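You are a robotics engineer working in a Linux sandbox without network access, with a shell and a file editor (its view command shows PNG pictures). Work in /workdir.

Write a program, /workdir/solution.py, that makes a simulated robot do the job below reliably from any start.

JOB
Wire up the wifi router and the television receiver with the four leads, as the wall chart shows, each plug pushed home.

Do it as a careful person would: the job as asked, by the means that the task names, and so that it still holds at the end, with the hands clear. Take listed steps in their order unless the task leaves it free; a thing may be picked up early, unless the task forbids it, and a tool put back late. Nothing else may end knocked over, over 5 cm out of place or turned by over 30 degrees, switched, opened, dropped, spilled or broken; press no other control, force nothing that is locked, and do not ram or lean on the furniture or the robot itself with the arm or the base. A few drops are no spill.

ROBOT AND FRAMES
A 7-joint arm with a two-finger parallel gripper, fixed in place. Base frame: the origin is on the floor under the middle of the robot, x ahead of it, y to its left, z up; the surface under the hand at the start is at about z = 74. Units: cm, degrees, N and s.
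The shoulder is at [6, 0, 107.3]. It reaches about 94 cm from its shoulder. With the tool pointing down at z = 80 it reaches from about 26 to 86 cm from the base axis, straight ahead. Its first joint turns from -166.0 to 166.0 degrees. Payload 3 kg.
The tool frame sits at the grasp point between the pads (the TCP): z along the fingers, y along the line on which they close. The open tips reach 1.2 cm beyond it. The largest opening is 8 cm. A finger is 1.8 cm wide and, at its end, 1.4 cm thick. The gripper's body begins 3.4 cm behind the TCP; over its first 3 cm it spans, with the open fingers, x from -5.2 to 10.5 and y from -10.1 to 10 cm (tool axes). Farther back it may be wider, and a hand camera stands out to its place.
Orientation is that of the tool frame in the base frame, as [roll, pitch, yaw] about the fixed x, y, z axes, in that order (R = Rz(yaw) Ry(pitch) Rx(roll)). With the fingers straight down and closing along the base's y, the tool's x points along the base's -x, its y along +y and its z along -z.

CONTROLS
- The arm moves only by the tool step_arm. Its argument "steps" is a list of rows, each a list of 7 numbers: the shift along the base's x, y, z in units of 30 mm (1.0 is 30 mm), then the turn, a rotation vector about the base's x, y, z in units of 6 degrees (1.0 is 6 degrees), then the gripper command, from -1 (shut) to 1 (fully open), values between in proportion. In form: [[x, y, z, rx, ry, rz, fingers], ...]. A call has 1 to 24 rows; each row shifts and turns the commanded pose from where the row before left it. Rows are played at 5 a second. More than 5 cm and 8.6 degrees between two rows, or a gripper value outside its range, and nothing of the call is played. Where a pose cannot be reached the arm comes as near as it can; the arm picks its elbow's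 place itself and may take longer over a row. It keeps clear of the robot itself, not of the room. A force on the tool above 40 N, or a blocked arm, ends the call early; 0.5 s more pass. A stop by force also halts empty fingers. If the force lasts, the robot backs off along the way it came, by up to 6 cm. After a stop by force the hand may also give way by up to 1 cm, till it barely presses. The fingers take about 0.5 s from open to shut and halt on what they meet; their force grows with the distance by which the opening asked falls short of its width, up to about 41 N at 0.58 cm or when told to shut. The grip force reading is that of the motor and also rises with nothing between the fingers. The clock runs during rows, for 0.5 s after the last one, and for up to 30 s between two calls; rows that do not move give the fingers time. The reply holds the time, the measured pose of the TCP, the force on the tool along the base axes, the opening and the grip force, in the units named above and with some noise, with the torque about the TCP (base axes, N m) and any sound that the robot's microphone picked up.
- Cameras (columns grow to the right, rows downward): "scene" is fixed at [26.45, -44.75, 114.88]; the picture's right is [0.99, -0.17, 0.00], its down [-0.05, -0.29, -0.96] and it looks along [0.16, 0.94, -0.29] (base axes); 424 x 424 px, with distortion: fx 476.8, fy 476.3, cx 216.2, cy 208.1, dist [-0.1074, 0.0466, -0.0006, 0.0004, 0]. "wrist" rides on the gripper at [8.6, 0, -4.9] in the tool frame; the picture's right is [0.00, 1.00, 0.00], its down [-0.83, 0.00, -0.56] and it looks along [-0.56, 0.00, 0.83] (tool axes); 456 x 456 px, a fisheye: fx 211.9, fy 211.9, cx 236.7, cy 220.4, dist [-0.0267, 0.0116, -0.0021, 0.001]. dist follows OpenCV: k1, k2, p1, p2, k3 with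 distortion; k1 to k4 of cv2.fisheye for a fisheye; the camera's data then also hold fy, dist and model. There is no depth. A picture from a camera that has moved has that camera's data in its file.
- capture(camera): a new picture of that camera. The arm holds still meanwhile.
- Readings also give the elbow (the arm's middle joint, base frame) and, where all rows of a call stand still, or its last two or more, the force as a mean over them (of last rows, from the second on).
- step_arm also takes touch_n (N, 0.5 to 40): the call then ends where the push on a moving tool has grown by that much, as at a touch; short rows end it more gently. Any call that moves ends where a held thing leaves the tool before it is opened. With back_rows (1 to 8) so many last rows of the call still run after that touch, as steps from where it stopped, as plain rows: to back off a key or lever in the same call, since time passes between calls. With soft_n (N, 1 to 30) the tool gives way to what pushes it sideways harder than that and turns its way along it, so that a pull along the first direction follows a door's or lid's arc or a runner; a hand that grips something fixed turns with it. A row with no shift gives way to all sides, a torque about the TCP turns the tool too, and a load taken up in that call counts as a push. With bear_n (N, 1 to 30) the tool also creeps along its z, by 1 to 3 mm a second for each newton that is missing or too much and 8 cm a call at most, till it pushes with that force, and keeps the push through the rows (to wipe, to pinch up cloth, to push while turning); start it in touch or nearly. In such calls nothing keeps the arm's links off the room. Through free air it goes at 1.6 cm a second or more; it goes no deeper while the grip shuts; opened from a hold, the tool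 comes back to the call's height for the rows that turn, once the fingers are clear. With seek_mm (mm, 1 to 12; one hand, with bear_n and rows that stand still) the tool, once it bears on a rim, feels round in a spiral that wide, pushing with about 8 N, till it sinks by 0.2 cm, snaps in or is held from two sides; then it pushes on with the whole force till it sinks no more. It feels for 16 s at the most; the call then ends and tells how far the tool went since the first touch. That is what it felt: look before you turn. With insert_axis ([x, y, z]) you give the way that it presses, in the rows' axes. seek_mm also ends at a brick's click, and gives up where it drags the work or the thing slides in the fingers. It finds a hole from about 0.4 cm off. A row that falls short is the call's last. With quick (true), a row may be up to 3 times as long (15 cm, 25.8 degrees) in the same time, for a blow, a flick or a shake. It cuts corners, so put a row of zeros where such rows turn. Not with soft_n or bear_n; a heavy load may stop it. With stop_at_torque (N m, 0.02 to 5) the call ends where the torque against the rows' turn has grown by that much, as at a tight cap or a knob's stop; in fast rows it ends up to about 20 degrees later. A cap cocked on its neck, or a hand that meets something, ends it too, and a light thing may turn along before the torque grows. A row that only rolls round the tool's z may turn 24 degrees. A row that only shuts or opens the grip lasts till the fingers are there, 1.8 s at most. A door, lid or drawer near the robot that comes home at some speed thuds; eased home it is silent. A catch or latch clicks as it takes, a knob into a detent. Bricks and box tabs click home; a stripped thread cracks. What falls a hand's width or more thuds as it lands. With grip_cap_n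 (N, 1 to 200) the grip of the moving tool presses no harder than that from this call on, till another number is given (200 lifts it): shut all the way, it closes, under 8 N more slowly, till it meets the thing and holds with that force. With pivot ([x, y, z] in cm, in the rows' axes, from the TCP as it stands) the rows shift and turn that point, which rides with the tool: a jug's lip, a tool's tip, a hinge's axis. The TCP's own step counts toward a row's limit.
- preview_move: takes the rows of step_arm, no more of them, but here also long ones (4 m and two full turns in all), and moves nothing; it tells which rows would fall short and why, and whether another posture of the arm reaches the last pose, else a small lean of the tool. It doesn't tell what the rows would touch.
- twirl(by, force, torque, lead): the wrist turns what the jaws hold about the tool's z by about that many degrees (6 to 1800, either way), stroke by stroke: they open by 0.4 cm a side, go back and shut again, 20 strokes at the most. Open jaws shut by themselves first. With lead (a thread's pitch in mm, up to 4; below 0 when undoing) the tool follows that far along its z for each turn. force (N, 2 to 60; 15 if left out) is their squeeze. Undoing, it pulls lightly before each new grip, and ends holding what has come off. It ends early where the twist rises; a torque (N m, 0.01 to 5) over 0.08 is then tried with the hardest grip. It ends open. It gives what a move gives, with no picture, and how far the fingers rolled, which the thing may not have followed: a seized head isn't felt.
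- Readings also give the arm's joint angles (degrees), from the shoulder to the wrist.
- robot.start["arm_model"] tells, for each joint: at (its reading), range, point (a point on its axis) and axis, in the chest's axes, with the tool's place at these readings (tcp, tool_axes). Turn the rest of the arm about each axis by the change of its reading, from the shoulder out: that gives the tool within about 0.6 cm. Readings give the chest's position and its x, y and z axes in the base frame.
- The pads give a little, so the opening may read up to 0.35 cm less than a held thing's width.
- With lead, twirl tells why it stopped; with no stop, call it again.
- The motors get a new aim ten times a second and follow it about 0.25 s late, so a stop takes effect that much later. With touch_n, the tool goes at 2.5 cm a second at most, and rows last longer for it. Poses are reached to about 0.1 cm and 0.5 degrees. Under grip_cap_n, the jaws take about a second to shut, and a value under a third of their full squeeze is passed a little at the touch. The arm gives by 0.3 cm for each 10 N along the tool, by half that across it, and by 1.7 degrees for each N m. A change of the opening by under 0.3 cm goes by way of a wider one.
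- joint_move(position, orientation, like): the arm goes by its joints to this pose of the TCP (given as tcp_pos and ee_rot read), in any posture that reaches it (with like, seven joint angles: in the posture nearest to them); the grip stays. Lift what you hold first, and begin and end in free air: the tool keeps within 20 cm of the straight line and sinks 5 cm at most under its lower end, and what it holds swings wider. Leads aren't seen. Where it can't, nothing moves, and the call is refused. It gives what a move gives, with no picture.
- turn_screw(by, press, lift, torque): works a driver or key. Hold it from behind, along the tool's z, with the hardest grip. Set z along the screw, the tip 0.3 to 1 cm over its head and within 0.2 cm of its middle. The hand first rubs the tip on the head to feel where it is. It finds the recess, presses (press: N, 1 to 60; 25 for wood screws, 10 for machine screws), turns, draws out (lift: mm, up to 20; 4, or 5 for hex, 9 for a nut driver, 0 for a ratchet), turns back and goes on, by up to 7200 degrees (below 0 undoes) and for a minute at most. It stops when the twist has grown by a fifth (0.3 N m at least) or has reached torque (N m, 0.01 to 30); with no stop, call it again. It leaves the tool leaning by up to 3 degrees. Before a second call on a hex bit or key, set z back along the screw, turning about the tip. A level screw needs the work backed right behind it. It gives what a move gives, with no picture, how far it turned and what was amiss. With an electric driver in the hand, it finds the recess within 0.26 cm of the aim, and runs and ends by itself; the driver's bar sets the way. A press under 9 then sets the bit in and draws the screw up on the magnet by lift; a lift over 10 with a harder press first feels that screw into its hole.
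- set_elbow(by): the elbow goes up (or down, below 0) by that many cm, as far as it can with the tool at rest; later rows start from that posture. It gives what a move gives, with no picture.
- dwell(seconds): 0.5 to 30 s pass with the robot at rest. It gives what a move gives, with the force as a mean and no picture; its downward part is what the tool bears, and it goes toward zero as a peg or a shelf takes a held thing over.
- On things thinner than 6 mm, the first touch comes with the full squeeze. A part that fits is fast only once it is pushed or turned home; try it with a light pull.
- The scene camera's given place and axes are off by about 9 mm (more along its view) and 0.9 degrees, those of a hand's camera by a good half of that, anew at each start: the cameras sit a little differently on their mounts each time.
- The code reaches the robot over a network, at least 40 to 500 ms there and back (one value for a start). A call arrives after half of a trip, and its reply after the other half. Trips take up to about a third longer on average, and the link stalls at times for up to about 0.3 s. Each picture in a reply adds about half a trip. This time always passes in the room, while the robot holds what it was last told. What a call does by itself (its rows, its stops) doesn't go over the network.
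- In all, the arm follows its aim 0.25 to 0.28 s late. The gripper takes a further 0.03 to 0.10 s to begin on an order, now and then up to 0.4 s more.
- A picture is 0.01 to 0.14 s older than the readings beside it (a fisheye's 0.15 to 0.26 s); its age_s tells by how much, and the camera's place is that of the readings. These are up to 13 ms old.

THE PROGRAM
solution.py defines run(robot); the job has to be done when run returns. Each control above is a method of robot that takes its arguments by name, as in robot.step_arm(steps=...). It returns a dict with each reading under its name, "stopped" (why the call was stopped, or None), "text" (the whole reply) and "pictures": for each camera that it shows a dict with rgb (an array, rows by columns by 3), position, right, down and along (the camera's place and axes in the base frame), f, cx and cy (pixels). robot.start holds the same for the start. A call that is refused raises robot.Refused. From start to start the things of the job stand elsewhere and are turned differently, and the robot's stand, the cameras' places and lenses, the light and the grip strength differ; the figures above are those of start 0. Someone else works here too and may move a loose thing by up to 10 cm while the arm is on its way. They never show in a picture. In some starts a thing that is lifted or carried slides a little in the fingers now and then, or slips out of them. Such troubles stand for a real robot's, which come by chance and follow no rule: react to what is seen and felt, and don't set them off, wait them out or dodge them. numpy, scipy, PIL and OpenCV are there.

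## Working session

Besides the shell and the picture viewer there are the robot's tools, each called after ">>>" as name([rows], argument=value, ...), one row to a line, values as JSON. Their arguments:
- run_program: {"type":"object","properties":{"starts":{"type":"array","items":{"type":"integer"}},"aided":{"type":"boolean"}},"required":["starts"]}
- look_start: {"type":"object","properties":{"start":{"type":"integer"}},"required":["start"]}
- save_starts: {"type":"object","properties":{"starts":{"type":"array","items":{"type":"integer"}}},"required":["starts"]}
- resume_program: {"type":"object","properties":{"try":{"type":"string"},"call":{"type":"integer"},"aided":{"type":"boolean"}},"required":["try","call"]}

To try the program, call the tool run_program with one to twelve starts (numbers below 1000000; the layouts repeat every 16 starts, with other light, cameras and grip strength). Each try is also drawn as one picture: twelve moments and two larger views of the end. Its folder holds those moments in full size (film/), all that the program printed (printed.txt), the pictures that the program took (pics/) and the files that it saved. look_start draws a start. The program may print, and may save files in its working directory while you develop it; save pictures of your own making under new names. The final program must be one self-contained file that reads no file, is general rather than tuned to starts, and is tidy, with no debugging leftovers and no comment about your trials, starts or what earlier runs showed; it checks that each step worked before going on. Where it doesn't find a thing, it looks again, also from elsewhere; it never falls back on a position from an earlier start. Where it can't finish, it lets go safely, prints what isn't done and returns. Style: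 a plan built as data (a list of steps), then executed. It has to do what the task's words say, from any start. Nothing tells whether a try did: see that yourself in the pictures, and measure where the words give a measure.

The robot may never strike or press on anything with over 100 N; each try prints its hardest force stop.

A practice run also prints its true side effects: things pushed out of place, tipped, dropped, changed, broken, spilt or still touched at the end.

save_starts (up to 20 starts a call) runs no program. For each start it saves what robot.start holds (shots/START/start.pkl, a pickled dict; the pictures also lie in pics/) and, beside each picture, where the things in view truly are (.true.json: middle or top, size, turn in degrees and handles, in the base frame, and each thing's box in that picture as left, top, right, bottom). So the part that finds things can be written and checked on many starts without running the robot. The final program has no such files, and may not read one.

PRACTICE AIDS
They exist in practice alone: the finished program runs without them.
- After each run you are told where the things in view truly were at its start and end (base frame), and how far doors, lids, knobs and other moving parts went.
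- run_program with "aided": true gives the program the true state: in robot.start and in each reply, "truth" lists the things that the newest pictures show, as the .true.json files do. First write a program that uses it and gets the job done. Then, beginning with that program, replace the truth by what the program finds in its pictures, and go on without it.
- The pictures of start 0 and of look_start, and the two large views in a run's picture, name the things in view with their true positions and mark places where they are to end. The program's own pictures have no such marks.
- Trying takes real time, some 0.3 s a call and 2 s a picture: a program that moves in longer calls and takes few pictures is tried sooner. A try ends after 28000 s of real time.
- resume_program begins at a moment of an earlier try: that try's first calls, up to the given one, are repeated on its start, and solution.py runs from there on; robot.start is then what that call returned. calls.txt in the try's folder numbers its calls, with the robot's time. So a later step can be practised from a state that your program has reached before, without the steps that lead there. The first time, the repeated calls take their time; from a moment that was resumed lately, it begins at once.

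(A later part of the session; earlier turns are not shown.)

>>> run_program(starts=[139,155,171,134,150,136,152,129,130,132,133,138])

```text
start 139: the program ran to its end; ended at 1247 s after 686 calls; force stops 0; side effects: none; picture: runs/021_start139/film.png
truly, at the start (base frame, cm): yellow lead middle [46.6, 20.7, 74.3]; yellow plug middle [46.3, 35.1, 74.7], turned -50.0 degrees; yellow plug middle [63.0, 15.1, 74.7], turned -50.0 degrees; blue lead middle [21.5, 39.8, 74.3]; blue plug middle [16.0, 56.7, 74.7], turned -29.0 degrees; blue plug middle [38.8, 44.1, 74.7], turned -29.0 degrees; red lead middle [19.2, 43.4, 74.3]; red plug middle [23.4, 52.6, 74.6], turned -57.0 degrees; red plug middle [29.4, 43.4, 74.6], turned -57.0 degrees; black lead middle [36.2, 20.9, 74.3]; black plug middle [41.2, 29.9, 74.6], turned -62.0 degrees; black plug middle [46.4, 20.2, 74.7], turned -62.0 degrees
truly, at the end (base frame, cm): yellow lead middle [24.0, 51.5, 75.5]; yellow plug middle [22.9, 65.6, 77.6], turned -45.0 degrees; yellow plug middle [41.2, 47.3, 77.6], turned -45.0 degrees; blue lead middle [49.2, 22.4, 75.4]; blue plug middle [48.3, 40.2, 77.6], turned -45.0 degrees; blue plug middle [66.7, 21.8, 77.6], turned -45.0 degrees; red lead middle [27.6, 48.5, 76.8]; red plug middle [29.8, 58.5, 77.6], turned -45.0 degrees; red plug middle [37.6, 50.7, 77.7], turned -45.0 degrees; black lead middle [49.7, 26.5, 76.6]; black plug middle [51.7, 36.5, 77.6], turned -45.0 degrees; black plug middle [59.5, 28.7, 77.6], turned -45.0 degrees
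black lead: something is in the way of the fingers; looking again
black lead: missed the black cable; looking again
Done: all eight plugs are home.

start 155: the program ran to its end; ended at 1062 s after 549 calls; force stops 0; side effects: none; picture: runs/021_start155/film.png
truly, at the start (base frame, cm): yellow lead middle [46.6, 20.7, 74.3]; yellow plug middle [46.3, 35.1, 74.7], turned -50.0 degrees; yellow plug middle [63.0, 15.1, 74.7], turned -50.0 degrees; blue lead middle [21.5, 39.8, 74.3]; blue plug middle [16.0, 56.7, 74.7], turned -29.0 degrees; blue plug middle [38.8, 44.1, 74.7], turned -29.0 degrees; red lead middle [19.2, 43.4, 74.3]; red plug middle [23.4, 52.6, 74.6], turned -57.0 degrees; red plug middle [29.4, 43.4, 74.6], turned -57.0 degrees; black lead middle [36.2, 20.9, 74.3]; black plug middle [41.2, 29.9, 74.6], turned -62.0 degrees; black plug middle [46.4, 20.2, 74.7], turned -62.0 degrees
truly, at the end (base frame, cm): yellow lead middle [24.5, 51.2, 75.4]; yellow plug middle [22.9, 65.6, 77.6], turned -45.0 degrees; yellow plug middle [41.3, 47.3, 77.6], turned -45.0 degrees; blue lead middle [49.1, 22.4, 75.4]; blue plug middle [48.3, 40.2, 77.6], turned -45.0 degrees; blue plug middle [66.7, 21.8, 77.6], turned -45.0 degrees; red lead middle [27.6, 48.5, 76.9]; red plug middle [29.8, 58.4, 77.7], turned -45.0 degrees; red plug middle [37.6, 50.7, 77.6], turned -45.0 degrees; black lead middle [49.6, 26.5, 76.9]; black plug middle [51.7, 36.5, 77.6], turned -45.0 degrees; black plug middle [59.5, 28.7, 77.7], turned -45.0 degrees
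Done: all eight plugs are home.

start 171: the program ran to its end; ended at 938 s after 507 calls; force stops 0; side effects: none; picture: runs/021_start171/film.png
truly, at the start (base frame, cm): yellow lead middle [46.6, 20.7, 74.3]; yellow plug middle [46.3, 35.1, 74.7], turned -50.0 degrees; yellow plug middle [63.0, 15.1, 74.7], turned -50.0 degrees; blue lead middle [21.5, 39.8, 74.3]; blue plug middle [16.0, 56.7, 74.7], turned -29.0 degrees; blue plug middle [38.8, 44.1, 74.7], turned -29.0 degrees; red lead middle [19.2, 43.4, 74.3]; red plug middle [23.4, 52.6, 74.6], turned -57.0 degrees; red plug middle [29.4, 43.4, 74.6], turned -57.0 degrees; black lead middle [36.2, 20.9, 74.3]; black plug middle [41.2, 29.9, 74.6], turned -62.0 degrees; black plug middle [46.4, 20.2, 74.7], turned -62.0 degrees
truly, at the end (base frame, cm): yellow lead middle [24.3, 51.2, 75.5]; yellow plug middle [22.9, 65.7, 77.7], turned -45.0 degrees; yellow plug middle [41.2, 47.3, 77.6], turned -45.0 degrees; blue lead middle [49.1, 22.4, 75.4]; blue plug middle [48.3, 40.2, 77.6], turned -45.0 degrees; blue plug middle [66.7, 21.8, 77.6], turned -45.0 degrees; red lead middle [27.7, 48.5, 76.6]; red plug middle [29.8, 58.5, 77.6], turned -45.0 degrees; red plug middle [37.6, 50.7, 77.6], turned -45.0 degrees; black lead middle [49.6, 26.6, 76.7]; black plug middle [51.7, 36.5, 77.6], turned -45.0 degrees; black plug middle [59.5, 28.7, 77.6], turned -45.0 degrees
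Done: all eight plugs are home.

start 134: the program ran to its end; ended at 791 s after 404 calls; force stops 0; side effects: none; picture: runs/021_start134/film.png
truly, at the start (base frame, cm): yellow lead middle [27.6, 25.0, 74.1]; yellow plug middle [27.5, 42.7, 74.7], turned -47.0 degrees; yellow plug middle [45.4, 23.8, 74.7], turned -46.0 degrees; blue lead middle [13.9, 42.3, 74.3]; blue plug middle [14.2, 60.1, 74.7], turned -48.0 degrees; blue plug middle [31.6, 40.8, 74.7], turned -48.0 degrees; red lead middle [16.5, 54.1, 74.3]; red plug middle [20.1, 64.2, 74.6], turned -54.0 degrees; red plug middle [26.5, 55.2, 74.6], turned -54.0 degrees; black lead middle [34.1, 35.1, 74.3]; black plug middle [37.6, 45.3, 74.6], turned -56.0 degrees; black plug middle [43.7, 36.2, 74.6], turned -56.0 degrees
truly, at the end (base frame, cm): yellow lead middle [13.3, 58.4, 75.4]; yellow plug middle [12.3, 76.2, 77.6], turned -45.0 degrees; yellow plug middle [30.6, 57.9, 77.6], turned -45.0 degrees; blue lead middle [38.5, 33.0, 75.5]; blue plug middle [37.7, 50.8, 77.6], turned -45.0 degrees; blue plug middle [56.1, 32.4, 77.7], turned -45.0 degrees; red lead middle [17.4, 58.6, 76.7]; red plug middle [19.2, 69.1, 77.6], turned -45.0 degrees; red plug middle [27.0, 61.3, 77.6], turned -45.0 degrees; black lead middle [39.7, 36.5, 76.3]; black plug middle [41.1, 47.1, 77.6], turned -45.0 degrees; black plug middle [48.9, 39.3, 77.5], turned -45.0 degrees
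Done: all eight plugs are home.

start 150: the program ran to its end; ended at 799 s after 404 calls; force stops 0; side effects: none; picture: runs/021_start150/film.png
truly, at the start (base frame, cm): yellow lead middle [27.6, 25.0, 74.1]; yellow plug middle [27.5, 42.7, 74.7], turned -47.0 degrees; yellow plug middle [45.4, 23.8, 74.7], turned -46.0 degrees; blue lead middle [13.9, 42.3, 74.3]; blue plug middle [14.2, 60.1, 74.7], turned -48.0 degrees; blue plug middle [31.6, 40.8, 74.7], turned -48.0 degrees; red lead middle [16.5, 54.1, 74.3]; red plug middle [20.1, 64.2, 74.6], turned -54.0 degrees; red plug middle [26.5, 55.2, 74.6], turned -54.0 degrees; black lead middle [34.1, 35.1, 74.3]; black plug middle [37.6, 45.3, 74.6], turned -56.0 degrees; black plug middle [43.7, 36.2, 74.6], turned -56.0 degrees
truly, at the end (base frame, cm): yellow lead middle [13.2, 58.4, 75.4]; yellow plug middle [12.3, 76.2, 77.6], turned -45.0 degrees; yellow plug middle [30.6, 57.9, 77.6], turned -45.0 degrees; blue lead middle [38.5, 33.0, 75.4]; blue plug middle [37.7, 50.8, 77.6], turned -45.0 degrees; blue plug middle [56.1, 32.4, 77.7], turned -45.0 degrees; red lead middle [17.3, 58.6, 76.9]; red plug middle [19.2, 69.1, 77.6], turned -45.0 degrees; red plug middle [27.0, 61.3, 77.7], turned -45.0 degrees; black lead middle [39.7, 36.5, 76.8]; black plug middle [41.1, 47.1, 77.6], turned -45.0 degrees; black plug middle [48.9, 39.3, 77.6], turned -45.0 degrees
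Done: all eight plugs are home.

start 136: the program ran to its end; ended at 759 s after 405 calls; force stops 0; side effects: none; picture: runs/021_start136/film.png
truly, at the start (base frame, cm): yellow lead middle [45.5, 17.6, 74.4]; yellow plug middle [44.6, 35.4, 74.8], turned -44.0 degrees; yellow plug middle [63.3, 17.3, 74.7], turned -44.0 degrees; blue lead middle [13.7, 39.1, 74.1]; blue plug middle [17.9, 56.4, 74.7], turned -61.0 degrees; blue plug middle [30.7, 33.7, 74.7], turned -61.0 degrees; red lead middle [27.0, 38.8, 74.3]; red plug middle [24.8, 48.8, 74.6], turned -20.0 degrees; red plug middle [35.2, 45.0, 74.6], turned -20.0 degrees; black lead middle [40.4, 29.4, 74.3]; black plug middle [41.8, 39.5, 74.6], turned -41.0 degrees; black plug middle [50.1, 32.3, 74.6], turned -41.0 degrees; blue face cloth middle [70.1, -18.6, 75.5], its own corners [[64.1, -11.0, 74.3], [71.9, -12.9, 74.1], [79.4, -23.2, 74.3], [60.9, -23.7, 74.1]], 31% lying open
truly, at the end (base frame, cm): yellow lead middle [23.7, 47.9, 75.4]; yellow plug middle [22.9, 65.6, 77.6], turned -44.0 degrees; yellow plug middle [41.2, 47.3, 77.6], turned -45.0 degrees; blue lead middle [49.1, 22.5, 75.5]; blue plug middle [48.3, 40.2, 77.6], turned -45.0 degrees; blue plug middle [66.7, 21.8, 77.7], turned -45.0 degrees; red lead middle [27.6, 48.5, 76.8]; red plug middle [29.8, 58.5, 77.6], turned -45.0 degrees; red plug middle [37.6, 50.7, 77.7], turned -45.0 degrees; black lead middle [49.6, 26.6, 76.6]; black plug middle [51.7, 36.5, 77.6], turned -45.0 degrees; black plug middle [59.5, 28.7, 77.6], turned -45.0 degrees
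Done: all eight plugs are home.

start 152: the program ran to its end; ended at 708 s after 405 calls; force stops 0; side effects: none; picture: runs/021_start152/film.png
truly, at the start (base frame, cm): yellow lead middle [45.5, 17.6, 74.4]; yellow plug middle [44.6, 35.4, 74.8], turned -44.0 degrees; yellow plug middle [63.3, 17.3, 74.7], turned -44.0 degrees; blue lead middle [13.7, 39.1, 74.1]; blue plug middle [17.9, 56.4, 74.7], turned -61.0 degrees; blue plug middle [30.7, 33.7, 74.7], turned -61.0 degrees; red lead middle [27.0, 38.8, 74.3]; red plug middle [24.8, 48.8, 74.6], turned -20.0 degrees; red plug middle [35.2, 45.0, 74.6], turned -20.0 degrees; black lead middle [40.4, 29.4, 74.3]; black plug middle [41.8, 39.5, 74.6], turned -41.0 degrees; black plug middle [50.1, 32.3, 74.6], turned -41.0 degrees
truly, at the end (base frame, cm): yellow lead middle [23.6, 48.0, 75.4]; yellow plug middle [22.9, 65.6, 77.6], turned -45.0 degrees; yellow plug middle [41.2, 47.3, 77.6], turned -45.0 degrees; blue lead middle [49.1, 22.4, 75.4]; blue plug middle [48.3, 40.2, 77.5], turned -45.0 degrees; blue plug middle [66.7, 21.8, 77.7], turned -45.0 degrees; red lead middle [27.6, 48.5, 76.7]; red plug middle [29.8, 58.5, 77.6], turned -45.0 degrees; red plug middle [37.6, 50.7, 77.6], turned -45.0 degrees; black lead middle [49.6, 26.6, 76.7]; black plug middle [51.7, 36.5, 77.7], turned -45.0 degrees; black plug middle [59.5, 28.7, 77.6], turned -45.0 degrees
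Done: all eight plugs are home.

start 129: the program ran to its end; ended at 713 s after 381 calls; force stops 0; side effects: none; picture: runs/021_start129/film.png
truly, at the start (base frame, cm): yellow lead middle [52.1, 13.1, 74.3]; yellow plug middle [48.7, 30.5, 74.7], turned -36.0 degrees; yellow plug middle [69.8, 15.3, 74.7], turned -36.0 degrees; blue lead middle [28.1, 27.5, 73.3]; blue plug middle [20.5, 43.6, 74.7], turned -22.0 degrees; blue plug middle [44.6, 33.8, 74.7], turned -22.0 degrees; red lead middle [28.8, 37.4, 74.3]; red plug middle [28.5, 47.6, 74.6], turned -31.0 degrees; red plug middle [38.0, 42.0, 74.6], turned -31.0 degrees; black lead middle [58.5, 17.9, 74.3]; black plug middle [57.1, 28.0, 74.6], turned -25.0 degrees; black plug middle [67.1, 23.4, 74.6], turned -25.0 degrees
truly, at the end (base frame, cm): yellow lead middle [30.6, 48.0, 75.5]; yellow plug middle [30.0, 65.6, 77.6], turned -45.0 degrees; yellow plug middle [48.3, 47.2, 77.7], turned -45.0 degrees; blue lead middle [56.2, 22.4, 75.5]; blue plug middle [55.4, 40.2, 77.6], turned -45.0 degrees; blue plug middle [73.8, 21.8, 77.6], turned -45.0 degrees; red lead middle [34.7, 48.5, 76.7]; red plug middle [36.9, 58.5, 77.6], turned -45.0 degrees; red plug middle [44.7, 50.7, 77.6], turned -45.0 degrees; black lead middle [56.6, 26.6, 76.8]; black plug middle [58.8, 36.5, 77.6], turned -45.0 degrees; black plug middle [66.6, 28.7, 77.6], turned -45.0 degrees
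Done: all eight plugs are home.

start 130: the program ran to its end; ended at 825 s after 404 calls; force stops 0; side effects: none; picture: runs/021_start130/film.png
truly, at the start (base frame, cm): yellow lead middle [41.7, 28.1, 74.3]; yellow plug middle [45.1, 45.6, 74.7], turned -58.0 degrees; yellow plug middle [58.9, 23.6, 74.7], turned -58.0 degrees; blue lead middle [21.8, 46.9, 74.3]; blue plug middle [20.6, 64.9, 74.7], turned -43.0 degrees; blue plug middle [39.4, 47.0, 74.7], turned -44.0 degrees; red lead middle [20.6, 45.4, 74.6]; red plug middle [19.1, 55.6, 74.6], turned -24.0 degrees; red plug middle [29.5, 50.7, 74.6], turned -26.0 degrees; black lead middle [48.2, 28.5, 74.3]; black plug middle [50.8, 38.4, 74.6], turned -47.0 degrees; black plug middle [58.3, 30.3, 74.6], turned -47.0 degrees
truly, at the end (base frame, cm): yellow lead middle [23.6, 55.1, 75.4]; yellow plug middle [22.9, 72.7, 77.6], turned -44.0 degrees; yellow plug middle [41.3, 54.3, 77.6], turned -45.0 degrees; blue lead middle [49.1, 29.5, 75.5]; blue plug middle [48.3, 47.3, 77.6], turned -45.0 degrees; blue plug middle [66.7, 28.9, 77.7], turned -45.0 degrees; red lead middle [27.7, 55.6, 76.7]; red plug middle [29.8, 65.5, 77.6], turned -45.0 degrees; red plug middle [37.6, 57.7, 77.6], turned -45.0 degrees; black lead middle [49.6, 33.6, 76.7]; black plug middle [51.7, 43.6, 77.6], turned -45.0 degrees; black plug middle [59.5, 35.8, 77.6], turned -45.0 degrees
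Done: all eight plugs are home.

start 132: the program ran to its end; ended at 753 s after 404 calls; force stops 0; side effects: none; picture: runs/021_start132/film.png
truly, at the start (base frame, cm): yellow lead middle [34.2, 28.5, 74.3]; yellow plug middle [35.1, 46.2, 74.7], turned -49.0 degrees; yellow plug middle [52.0, 26.5, 74.7], turned -49.0 degrees; blue lead middle [12.9, 54.6, 74.3]; blue plug middle [13.2, 72.5, 74.7], turned -48.0 degrees; blue plug middle [30.7, 53.2, 74.7], turned -48.0 degrees; red lead middle [13.0, 62.1, 74.3]; red plug middle [18.9, 70.5, 74.6], turned -68.0 degrees; red plug middle [23.0, 60.3, 74.6], turned -68.0 degrees; black lead middle [37.1, 32.1, 74.3]; black plug middle [42.6, 40.7, 74.6], turned -65.0 degrees; black plug middle [47.3, 30.8, 74.6], turned -65.0 degrees
truly, at the end (base frame, cm): yellow lead middle [20.1, 58.4, 75.5]; yellow plug middle [19.3, 76.3, 77.7], turned -45.0 degrees; yellow plug middle [37.7, 57.9, 77.6], turned -45.0 degrees; blue lead middle [45.7, 33.0, 75.4]; blue plug middle [44.8, 50.8, 77.6], turned -45.0 degrees; blue plug middle [63.2, 32.4, 77.6], turned -45.0 degrees; red lead middle [24.1, 59.1, 76.7]; red plug middle [26.3, 69.1, 77.6], turned -45.0 degrees; red plug middle [34.0, 61.3, 77.6], turned -45.0 degrees; black lead middle [46.0, 37.2, 76.2]; black plug middle [48.1, 47.1, 77.4], turned -46.0 degrees; black plug middle [56.0, 39.3, 77.6], turned -45.0 degrees
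Done: all eight plugs are home.

start 133: the program ran to its end; ended at 661 s after 355 calls; force stops 0; side effects: none; picture: runs/021_start133/film.png
truly, at the start (base frame, cm): yellow lead middle [46.3, 26.0, 74.3]; yellow plug middle [47.6, 43.7, 74.7], turned -51.0 degrees; yellow plug middle [64.0, 23.5, 74.7], turned -51.0 degrees; blue lead middle [20.1, 42.8, 74.3]; blue plug middle [23.0, 60.4, 74.7], turned -56.0 degrees; blue plug middle [37.4, 38.7, 74.7], turned -56.0 degrees; red lead middle [22.6, 43.7, 74.3]; red plug middle [23.5, 53.9, 74.6], turned -38.0 degrees; red plug middle [32.2, 47.2, 74.6], turned -38.0 degrees; black lead middle [41.4, 24.7, 74.7]; black plug middle [46.2, 33.7, 74.7], turned -61.0 degrees; black plug middle [51.5, 24.1, 74.7], turned -60.0 degrees
truly, at the end (base frame, cm): yellow lead middle [27.1, 51.6, 75.4]; yellow plug middle [26.4, 69.2, 77.6], turned -45.0 degrees; yellow plug middle [44.8, 50.8, 77.6], turned -45.0 degrees; blue lead middle [52.6, 26.0, 75.5]; blue plug middle [51.9, 43.7, 77.6], turned -45.0 degrees; blue plug middle [70.2, 25.4, 77.7], turned -45.0 degrees; red lead middle [31.2, 52.1, 76.6]; red plug middle [33.4, 62.0, 77.6], turned -45.0 degrees; red plug middle [41.1, 54.2, 77.6], turned -45.0 degrees; black lead middle [53.1, 30.1, 76.9]; black plug middle [55.2, 40.1, 77.6], turned -45.0 degrees; black plug middle [63.0, 32.3, 77.7], turned -45.0 degrees
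Done: all eight plugs are home.

start 138: the program ran to its end; ended at 746 s after 380 calls; force stops 0; side effects: none; picture: runs/021_start138/film.png
truly, at the start (base frame, cm): yellow lead middle [46.3, 14.7, 74.2]; yellow plug middle [38.8, 30.8, 74.7], turned -22.0 degrees; yellow plug middle [62.9, 21.1, 74.7], turned -22.0 degrees; blue lead middle [22.4, 50.9, 74.3]; blue plug middle [22.1, 68.7, 74.7], turned -46.0 degrees; blue plug middle [40.2, 50.0, 74.7], turned -46.0 degrees; red lead middle [24.7, 51.7, 74.3]; red plug middle [28.1, 61.3, 74.6], turned -52.0 degrees; red plug middle [34.8, 52.6, 74.6], turned -52.0 degrees; black lead middle [47.1, 25.9, 74.3]; black plug middle [52.7, 34.4, 74.6], turned -66.0 degrees; black plug middle [57.2, 24.3, 74.6], turned -66.0 degrees
truly, at the end (base frame, cm): yellow lead middle [27.2, 51.4, 75.4]; yellow plug middle [26.4, 69.2, 77.6], turned -45.0 degrees; yellow plug middle [44.8, 50.8, 77.6], turned -45.0 degrees; blue lead middle [52.7, 26.0, 75.4]; blue plug middle [51.8, 43.8, 77.6], turned -46.0 degrees; blue plug middle [70.3, 25.3, 77.6], turned -45.0 degrees; red lead middle [31.2, 52.0, 76.7]; red plug middle [33.4, 62.0, 77.6], turned -45.0 degrees; red plug middle [41.1, 54.2, 77.6], turned -44.0 degrees; black lead middle [53.1, 30.2, 75.8]; black plug middle [55.2, 40.1, 77.5], turned -45.0 degrees; black plug middle [63.0, 32.2, 77.4], turned -45.0 degrees
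Done: all eight plugs are home.
```

```bash
cd /workdir; for s in 132 138; do echo == $s; grep -v " scene " runs/021_start$s/dbg.txt | cut -c1-170; done; echo == 139; cut -c1-250 runs/021_start139/dbg.txt | head -60
```

```text
== 132
bench [42.17, 55.23, 73.96] shoulder [13.4, -64.7]
[43 67s] plug red 1 [-17.1, -10.0] -23.0 err None
[52 90s] push panel POWER True True 1.21 [-0.02, 0.01, 0.05]
[76 126s] plug red 0 [-25.3, -6.3] 28.0 err None
   LEAN 15.0 0 1.21 [0.23, -0.49, 1.05]
[85 148s] push router POWER True True 1.21 [-0.01, 0.03, 0.02]
[109 181s] plug black 0 [10.6, -9.9] -20.0 err None
[118 216s] push panel SCREEN True False 1.97 [0.07, -0.23, -0.03]
PRESS panel SCREEN 0.3 0.5750000000000011
[142 263s] push panel SCREEN True True 2.0 [-0.06, 0.24, 0.22]
[166 298s] plug black 1 [22.0, -13.0] -43.0 err None
[175 321s] push receiver VIDEO True True 2.0 [-0.0, 0.14, -0.03]
   hindered blue 1 False move blue still_awkward [-0.8, 5.9, 10.6, 17.5, 7.8, 3.0]
[193 344s] drag ('blue', [-7.2, -19.7, 0.3], -9, 4.0, 0.0, [2.8, -2.8])
[224 397s] plug blue 1 [-3.1, -12.8] -6.0 err None
[235 438s] push receiver LAN True True 1.53 [0.0, 0.03, -0.07]
[259 470s] plug blue 0 [-5.3, -14.5] 55.0 err None
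[268 497s] push panel FILMS True True 1.52 [-0.03, 0.08, 0.04]
[292 530s] plug yellow 0 [1.3, -11.6] -4.0 err None
[303 568s] push router WAN True True 1.53 [-0.04, 0.01, -0.04]
   hindered yellow 1 False move yellow still_awkward [-0.7, 5.3, 6.7, 12.9, 2.3, -3.0]
[321 591s] drag ('yellow', [-12.4, -19.4, 0.4], 67, 4.0, 0.0, [-5.8, -1.6])
[352 644s] plug yellow 1 [1.3, -14.4] -49.0 err None
[361 669s] push panel WIFI True True 1.51 [-0.03, 0.11, 0.03]
PRESS router WAN 0.07500000000000051 0.12500000000000056
[385 724s] push router WAN True False 1.53 [-0.02, -0.05, 0.08]
PRINT Done: all eight plugs are home.
== 138
bench [49.33, 48.31, 74.04] shoulder [3.5, -64.8]
[43 74s] plug red 1 [-13.4, -7.1] -7.0 err None
[52 97s] push panel POWER True True 1.23 [0.06, 0.02, -0.0]
[76 137s] plug red 0 [-23.8, -5.5] 18.0 err None
   LEAN 7.0 0 1.18 [0.09, -0.4, 1.03]
[85 160s] push router POWER True True 1.18 [0.02, -0.02, 0.05]
[109 198s] plug black 0 [12.3, -7.1] -22.0 err None
[118 220s] push panel SCREEN True True 1.99 [0.01, 0.17, -0.05]
[142 261s] plug black 1 [22.5, -10.8] -32.0 err None
[151 285s] push receiver VIDEO True True 1.98 [0.03, -0.01, -0.12]
   hindered blue 1 False move blue still_awkward [-1.6, 1.5, 11.7, 21.9, 7.8, 3.0]
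[169 310s] drag ('blue', [-8.3, -17.0, 0.3], -19, 4.0, 0.0, [5.7, -5.7])
[200 371s] plug blue 1 [-3.3, -10.9] 9.0 err None
[211 413s] push receiver LAN True True 1.48 [0.05, 0.11, -0.0]
[235 449s] plug blue 0 [-4.3, -14.9] 49.0 err None
[244 481s] push panel FILMS True True 1.5 [-0.03, 0.04, -0.05]
[268 517s] plug yellow 0 [4.9, -19.9] 23.0 err None
[279 560s] push router WAN True True 1.48 [0.02, -0.03, 0.06]
   hindered yellow 1 False move yellow still_awkward [-0.7, 4.6, 7.0, 13.6, 2.3, -3.0]
[297 586s] drag ('yellow', [-2.9, -20.7, 0.4], -59, 0.3, 0.0, [-5.8, -1.6])
[328 639s] plug yellow 1 [0.7, -15.3] -50.0 err None
[337 666s] push panel WIFI True True 1.52 [0.05, -0.07, -0.09]
PRESS router WAN 0.10000000000000053 0.12500000000000056
[361 714s] push router WAN True False 1.5 [0.04, -0.0, 0.08]
PRINT Done: all eight plugs are home.
== 139
bench [45.81, 44.69, 73.99] shoulder [3.4, -59.8]
[37 55s] scene red -21,-10,0.7/-12,0,-2 -11,-12,0.6/-12,0,8 | bla 7,-14,0.5/-16,-1,-18 18,-17,0.5/-17,-0,8 | yel 7,-7,0.8/-5,1,0 33,-9,0.8/-6,0,-2 | blu -30,-13,0.8/17,0,10 -4,-5,0.8/16,1,4 ['yel>bla']
[43 66s] plug red 1 [-10.7, -12.4] -12.0 err None
[52 88s] push panel POWER True True 1.22 [-0.05, -0.01, 0.03]
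[70 113s] scene red -22,-9,0.7/26,2,-3 IN | bla 7,-14,0.5/-17,-0,-19 18,-17,0.5/-17,0,9 | yel 7,-7,0.8/-5,1,-0 33,-9,0.8/-6,-0,-3 | blu -30,-13,0.8/17,0,10 -4,-5,0.8/16,1,5 ['yel>bla']
[76 125s] plug red 0 [-22.1, -9.1] 26.0 err None
[85 146s] push router POWER True True 1.24 [-0.05, -0.06, -0.03]
[103 170s] scene red IN IN | bla 7,-14,0.6/-17,-0,-19 18,-17,0.6/-16,-0,8 | yel 7,-7,0.8/-5,1,-0 33,-9,0.8/-6,-1,-2 | blu -30,-13,0.8/17,1,10 -4,-5,0.8/16,1,5 ['yel>bla']
   hindered black 1 False move yellow still_on_top [-0.5, 12.3, 4.1, 10.5, 6.4, 3.0]
[103 170s] drag ('yellow', [13.4, -16.9, 0.3], -48, 4.0, 0.0, [19.3, -5.2])
[157 265s] scene red IN IN | bla 20,-18,0.7/-4,3,12 13,-28,0.7/-108,0,0 | yel 14,-17,1.1/48,-8,3 36,-8,0.9/77,8,-5 | blu -30,-13,0.9/17,2,5 -4,-5,0.8/16,1,-3 ['yel>bla']
   hindered black 0 False move yellow still_on_top [0.2, 14.1, 3.8, 9.2, 7.6, 3.0]
[157 265s] drag ('yellow', [25.8, -26.1, 0.4], -47, 4.0, 0.0, [-15.6, 9.0])
[183 320s] scene red IN IN | bla 17,-17,0.6/-53,8,0 20,-18,0.7/-4,3,-3 | yel 6,-5,0.8/1,1,-1 36,-6,0.8/-24,2,-1 | blu -30,-13,0.8/17,0,11 -4,-5,0.8/16,1,4 []
   hindered black 0 False move black still_awkward [1.4, 8.2, 3.9, 10.4, 2.7, 3.0]
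[183 320s] drag ('black', [11.4, -22.3, 0.3], -42, 4.0, 0.0, [1.9, 0.5])
[208 363s] scene red IN IN | bla 18,-16,0.6/-41,2,3 20,-18,0.7/2,2,15 | yel 6,-5,0.8/1,2,-1 36,-6,0.8/-25,1,-2 | blu -30,-13,0.8/16,0,10 -4,-5,0.8/15,1,4 []
   hindered black 0 False move black still_awkward [1.3, 8.0, 4.7, 11.7, 3.9, 3.0]
[208 363s] drag ('black', [20.4, -24.4, 0.3], 0, 4.0, 0.0, [-2.8, -2.8])
     posture 222 [82.0, -1.0, -33.0, 151.0, -3.0, 20.0, 6.0] [56.0, -2.0, -7.0, 152.0, -2.0, 19.0, 6.0] None
[236 416s] scene red IN IN | bla 17,-17,0.6/-46,2,8 18,-21,0.6/0,2,-17 | yel 6,-5,0.8/1,1,-0 36,-6,0.8/-24,2,-1 | blu -30,-13,0.8/17,1,10 -4,-5,0.8/15,1,5 []
   hindered black 0 False move black still_awkward [1.2, 9.0, 3.8, 10.3, 3.4, 3.0]
[236 416s] drag ('black', [13.9, -20.1, 0.4], -46, 4.0, 0.0, [1.9, 0.5])
[261 460s] scene red IN IN | bla 19,-16,0.6/-48,3,5 20,-20,0.6/0,1,-20 | yel 6,-5,0.8/1,2,-0 36,-6,0.8/-25,0,-1 | blu -30,-13,0.8/17,0,10 -4,-5,0.8/16,1,5 []
   hindered black 0 False move black still_awkward [2.2, 8.2, 4.3, 10.8, 3.2, 3.0]
[261 460s] drag ('black', [18.7, -28.1, 0.3], -43, 4.0, 0.0, [2.0, 0.0])
PRINT black lead: something is in the way of the fingers; looking again
[282 494s] scene red IN IN | bla 19,-16,0.6/-48,3,5 20,-20,0.6/-4,1,-19 | yel 6,-5,0.8/1,1,0 36,-6,0.7/-25,0,-0 | blu -30,-13,0.8/17,1,10 -4,-5,0.8/16,1,4 []
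   hindered black 0 False move black still_awkward [2.1, 8.2, 4.3, 10.9, 3.2, 3.0]
[282 494s] drag ('black', [15.5, -29.0, 0.3], -90, 4.0, 0.0, [1.9, 0.5])
PRINT black lead: missed the black cable; looking again
[305 534s] scene red IN IN | bla 18,-17,0.5/-49,3,6 23,-21,0.6/-22,1,-15 | yel 6,-5,0.8/1,2,-1 36,-6,0.8/-25,2,-1 | blu -30,-13,0.8/17,1,10 -4,-5,0.8/15,1,4 []
   hindered black 0 True move black still_awkward [1.9, 8.3, 4.2, 10.6, 3.1, 3.0]
[305 534s] drag ('black', [10.5, -25.3, 0.3], -1, 4.0, 0.0, [5.8, -1.6])
     posture 319 [83.0, -2.0, -34.0, 152.0, -4.0, 20.0, 8.0] [63.0, -2.0, -14.0, 152.0, -3.0, 20.0, 6.0] None
[333 586s] scene red IN IN | bla 19,-16,0.6/-23,-0,-5 24,-21,0.6/4,-0,-3 | yel 6,-5,0.8/1,1,-1 36,-6,0.7/-24,2,-1 | blu -30,-13,0.8/17,0,11 -4,-5,0.8/16,1,4 []
[339 597s] plug black 0 [19.5, -15.6] -24.0 err None
[348 622s] push panel SCREEN True True 2.03 [-0.03, 0.17, 0.0]
[366 646s] scene red IN IN | bla IN 26,-19,0.4/-77,-4,15 | yel 6,-5,0.8/1,1,0 36,-6,0.8/-25,2,-2 | blu -30,-13,0.8/17,1,10 -4,-5,0.8/16,1,4 ['bla>yel']
[372 658s] plug black 1 [26.3, -18.7] -78.0 err None
[381 683s] push receiver VIDEO True True 1.99 [-0.02, 0.08, 0.0]
[399 707s] scene red IN IN | bla IN IN | yel 6,-5,0.8/1,1,0 36,-6,0.8/-25,2,-2 | blu -30,-13,0.8/17,0,10 -4,-5,0.8/16,1,4 ['bla>yel', 'bla>yel']
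   hindered yellow 0 False move yellow still_awkward [-0.5, 1.3, 8.7, 22.2, 7.9, 3.0]
[399 707s] drag ('yellow', [8.8, -18.0, 0.4], -82, 0.3, 0.0, [-5.7, -5.7])
[424 749s] scene red IN IN | bla IN IN | yel 1,-11,0.8/-0,1,6 31,-8,0.8/-21,1,-1 | blu -30,-13,0.8/17,0,10 -4,-5,0.8/15,1,4 []
[430 758s] plug yellow 0 [0.7, -10.7] -0.0 err None
[441 798s] push router WAN True True 1.54 [-0.08, 0.02, -0.0]
[459 822s] scene red IN IN | bla IN IN | yel IN 0,-16,0.7/-43,0,2 | blu -30,-13,0.8/16,0,9 -4,-5,0.8/15,1,4 ['yel>blu', 'yel>blu']
   hindered yellow 1 False move yellow still_awkward [-0.9, 8.0, 3.5, 11.5, 3.7, 3.0]
[459 822s] drag ('yellow', [-14.3, -18.3, 0.3], 31, 4.0, 0.0, [-7.7, 2.1])
[484 866s] scene red IN IN | bla IN IN | yel IN -5,-17,0.8/-44,-0,-4 | blu -30,-13,0.8/-0,-0,8 -6,-6,0.7/-9,0,9 ['yel>blu', 'yel>blu']
   hindered yellow 1 False move blue still_beside [-1.1, 9.2, 3.2, 10.2, 3.6, 3.0]
[484 866s] drag ('blue', [-30.1, -18.9, 0.3], -5, 0.3, 0.0, [-5.7, -5.7])
[509 909s] scene red IN IN | bla IN IN | yel IN -6,-19,0.9/-50,2,-3 | blu -36,-18,0.8/7,0,-0 -7,-7,0.7/-7,-1,8 ['yel>blu']
   hindered yellow 1 False move yellow still_awkward [-1.3, 10.1, 2.6, 8.6, 3.0, 3.0]
[509 909s] drag ('yellow', [-19.1, -17.7, 0.3], 6, 4.0, 0.0, [-10.0, 0.0])
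[534 955s] scene red IN IN | bla IN IN | yel IN -15,-21,0.7/-26,-0,-1 | blu -36,-18,0.8/14,0,-1 -7,-7,0.7/-9,-0,9 []
[540 966s] plug yellow 1 [-14.9, -21.2] -26.0 err None
[550 994s] push panel WIFI True True 1.54 [-0.07, 0.05, 0.02]
[568 1019s] scene red IN IN | bla IN IN | yel IN IN | blu -36,-18,0.8/14,1,-2 -7,-7,0.7/-10,-2,-4 ['red>yel', 'red>yel', 'yel>blu']
```

View /workdir/runs/021_start138/film.png

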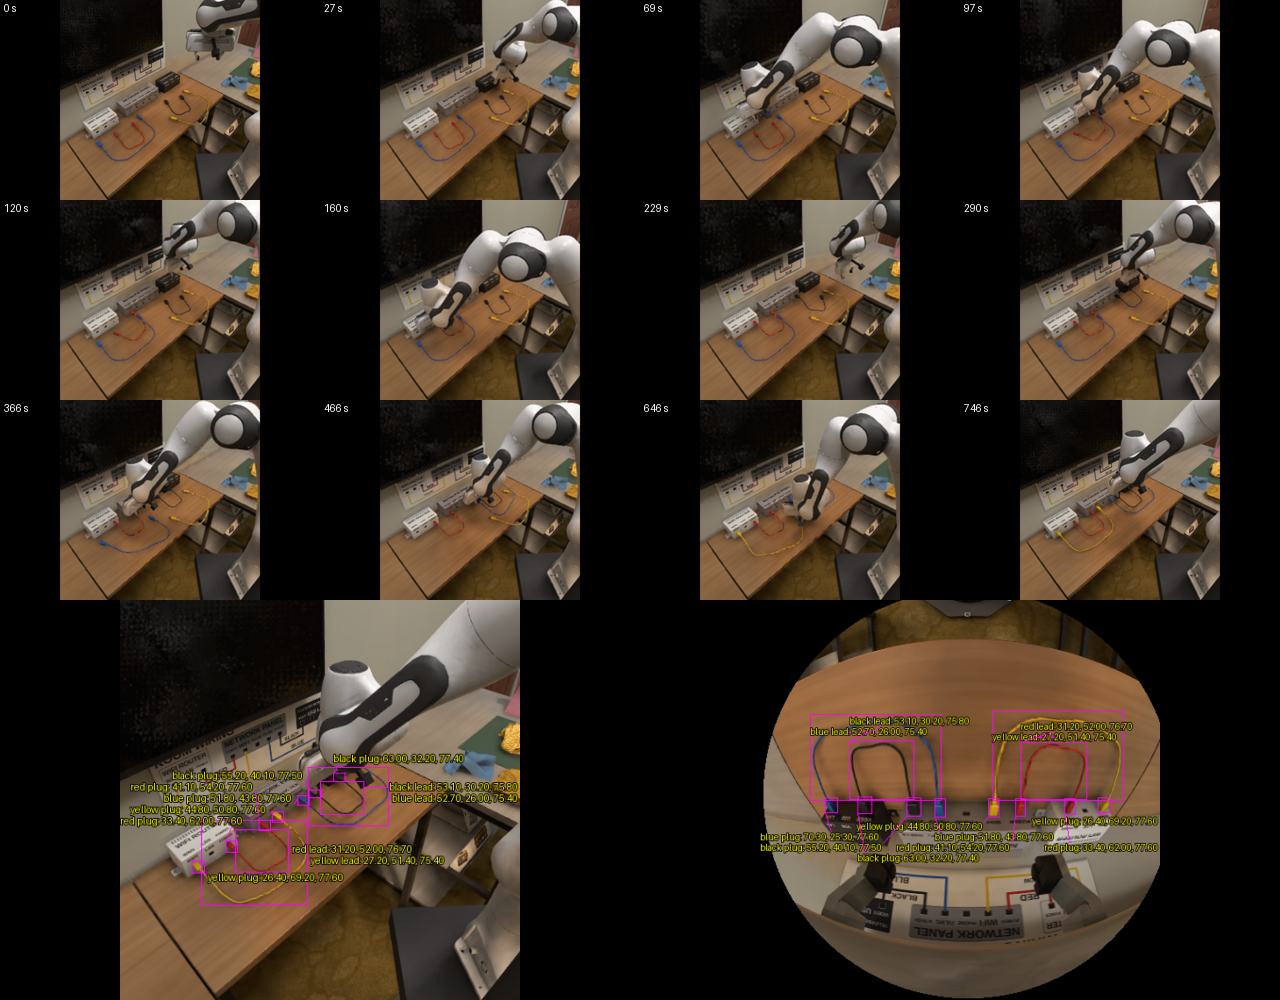

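```bash
cd /workdir && cat t_story.py; for s in 155 171; do echo == $s; grep -v " scene " runs/021_start$s/dbg.txt | cut -c1-150; done; python t_story.py runs/021_start139 2 19
```

```text
from t_plan import *
# t_story.py run first last : the scenes of a run, with the drag that followed each
run=sys.argv[1]; S=pickle.load(open(run+'/scenes.pkl','rb')); ims=[]
for n,s in S:
    if isinstance(s,dict):
        im=canvas(str(n)); ims.append(im)
        for c,(line,plugs,seated) in s.items(): drawlead(im,c,line,[Pose(*p) for p in plugs])
    else: cv2.arrowedLine(im,px(s[1]),px(s[1][:2]+s[2]),(0,160,0),2,tipLength=.15)
cv2.imwrite('v/a.png',mont(ims[int(sys.argv[2]):int(sys.argv[3])],2))
== 155
bench [45.8, 44.62, 74.0] shoulder [3.4, -59.7]
[43 71s] plug red 1 [-10.6, -12.4] -12.0 err None
[52 98s] push panel POWER True True 1.25 [-0.09, 0.1, -0.0]
[76 137s] plug red 0 [-21.9, -9.2] 25.0 err None
[85 159s] push router POWER True True 1.22 [-0.08, -0.03, 0.02]
   hindered black 1 False move yellow still_on_top [-0.5, 12.2, 4.1, 10.6, 6.4, 3.0]
[103 184s] drag ('yellow', [13.5, -16.9, 0.3], -48, 4.0, 0.0, [19.3, -5.2])
   hindered black 1 False move yellow still_on_top [4.6, 16.9, -1.9, -0.2, 0.0, 3.0]
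[129 238s] drag ('yellow', [28.9, -21.8, 0.3], -30, 0.3, 0.0, [-11.3, 11.3])
   hindered black 1 False move yellow still_on_top [-0.8, 10.4, 4.6, 12.6, 7.0, 3.0]
[168 314s] drag ('yellow', [7.2, -13.7, 0.5], 42, 4.0, 45.0, [-12.0, 0.0])
   hindered black 1 False move black still_awkward [3.4, 10.4, 4.6, 12.7, 7.0, 3.0]
[194 369s] drag ('black', [9.8, -16.9, 0.3], -34, 4.0, 0.0, [1.9, -0.5])
   hindered black 0 False move black still_awkward [2.0, 7.1, 4.9, 13.4, 4.5, 3.0]
[219 415s] drag ('black', [9.6, -20.8, 0.3], -28, 4.0, 0.0, [1.9, 0.5])
   hindered black 0 False move black still_awkward [2.4, 6.6, 5.5, 14.3, 4.7, 3.0]
[244 462s] drag ('black', [19.7, -22.4, 0.3], 6, 4.0, 0.0, [-1.9, -0.5])
   hindered black 0 False move black still_awkward [2.4, 5.9, 5.3, 14.0, 4.0, 3.0]
[269 509s] drag ('black', [18.1, -19.3, 0.4], 7, 4.0, 0.0, [1.9, 0.5])
[300 567s] plug black 0 [15.0, -13.1] -30.0 err None
[309 592s] push panel SCREEN True True 2.03 [-0.07, 0.12, -0.05]
[333 629s] plug black 1 [21.2, -12.6] -25.0 err None
[342 653s] push receiver VIDEO True True 2.04 [-0.06, 0.2, 0.09]
   hindered yellow 0 False move yellow still_awkward [-0.1, 2.5, 5.7, 14.6, 0.3, 3.0]
[360 679s] drag ('yellow', [6.9, -14.6, 0.4], -41, 4.0, 0.0, [-3.1, -11.6])
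[391 740s] plug yellow 0 [-5.6, -16.1] 28.0 err None
[401 773s] push router WAN True True 1.55 [-0.06, -0.08, 0.04]
     posture 418 [90.0, -2.0, -42.0, 152.0, -6.0, 19.0, 9.0] [53.0, -2.0, -4.0, 152.0, -2.0, 20.0, 6.0] None
[428 814s] plug yellow 1 [4.0, -13.5] -46.0 err None
[437 841s] push panel WIFI True True 1.58 [-0.03, 0.07, -0.01]
   hindered blue 1 False move blue still_awkward [-1.5, 1.0, 8.7, 21.7, 6.0, -3.0]
[455 868s] drag ('blue', [-7.2, -23.2, 0.3], -71, 4.0, 0.0, [8.7, -5.0])
[486 927s] plug blue 1 [-0.1, -12.6] 40.0 err None
[497 968s] push receiver LAN True True 1.55 [-0.04, 0.04, 0.04]
[521 1002s] plug blue 0 [-4.3, -19.2] 60.0 err None
[530 1030s] push panel FILMS True True 1.55 [-0.1, 0.01, -0.07]
PRINT Done: all eight plugs are home.
== 171
bench [45.7, 44.68, 74.0] shoulder [3.5, -59.7]
[43 66s] plug red 1 [-10.6, -12.4] -12.0 err None
[52 89s] push panel POWER True True 1.19 [0.03, 0.01, -0.08]
[76 125s] plug red 0 [-21.9, -9.2] 25.0 err None
[85 146s] push router POWER True True 1.22 [0.02, -0.03, 0.01]
   hindered black 1 False move yellow still_on_top [-0.5, 12.3, 4.0, 10.5, 6.3, 3.0]
[103 170s] drag ('yellow', [13.4, -16.9, 0.4], -48, 4.0, 0.0, [19.3, -5.2])
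   hindered black 0 False move yellow still_on_top [1.8, 9.1, 4.4, 13.6, 6.0, 3.0]
[129 220s] drag ('yellow', [29.5, -21.5, 0.3], -30, 4.0, 0.0, [6.9, -4.0])
   hindered black 0 False move yellow still_on_top [6.0, 9.4, 4.4, 13.5, 6.7, 3.0]
[154 266s] drag ('yellow', [24.1, -25.9, 0.7], 28, 4.0, -45.0, [-12.7, 12.7])
[186 331s] plug black 0 [7.8, -13.6] -13.0 err None
[195 354s] push panel SCREEN True True 1.99 [0.02, 0.14, 0.03]
[219 389s] plug black 1 [24.1, -20.5] -83.0 err None
[228 415s] push receiver VIDEO True True 2.01 [0.05, 0.12, 0.06]
   hindered yellow 0 False move yellow still_awkward [-1.6, 3.5, 7.9, 20.0, 8.0, -3.0]
[246 439s] drag ('yellow', [11.1, -18.6, 0.3], 17, 0.3, 0.0, [-5.0, -8.7])
[277 492s] plug yellow 0 [7.2, -15.7] -3.0 err None
[288 534s] push router WAN True True 1.51 [0.02, 0.04, 0.04]
   hindered yellow 1 False move yellow still_awkward [-1.2, 10.1, 2.5, 9.7, 3.9, 3.0]
[306 558s] drag ('yellow', [-22.9, -15.2, 0.5], 101, 4.0, 0.0, [-9.7, -2.6])
   hindered yellow 1 False move blue still_beside [-1.3, 14.0, 0.9, 5.2, 3.4, 3.0]
[331 604s] drag ('blue', [-29.4, -18.8, 0.3], 0, 0.3, 0.0, [-8.7, -5.0])
[362 658s] plug yellow 1 [-6.6, -22.0] -45.0 err None
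[371 685s] push panel WIFI True True 1.52 [0.01, -0.03, 0.02]
PRESS router WAN 0.10000000000000053 0.10000000000000053
[395 732s] push router WAN True False 1.5 [-0.01, -0.02, 0.1]
   hindered blue 1 False move blue still_awkward [-1.4, 1.8, 8.3, 20.5, 5.7, -3.0]
[413 755s] drag ('blue', [-10.2, -17.9, 0.3], -25, 0.3, 0.0, [5.0, -8.7])
[444 809s] plug blue 1 [-4.1, -14.7] -2.0 err None
[455 850s] push receiver LAN True True 1.52 [0.03, 0.04, -0.07]
[479 882s] plug blue 0 [-4.4, -18.8] 59.0 err None
[488 909s] push panel FILMS True True 1.51 [0.01, 0.12, 0.03]
PRINT Done: all eight plugs are home.
```

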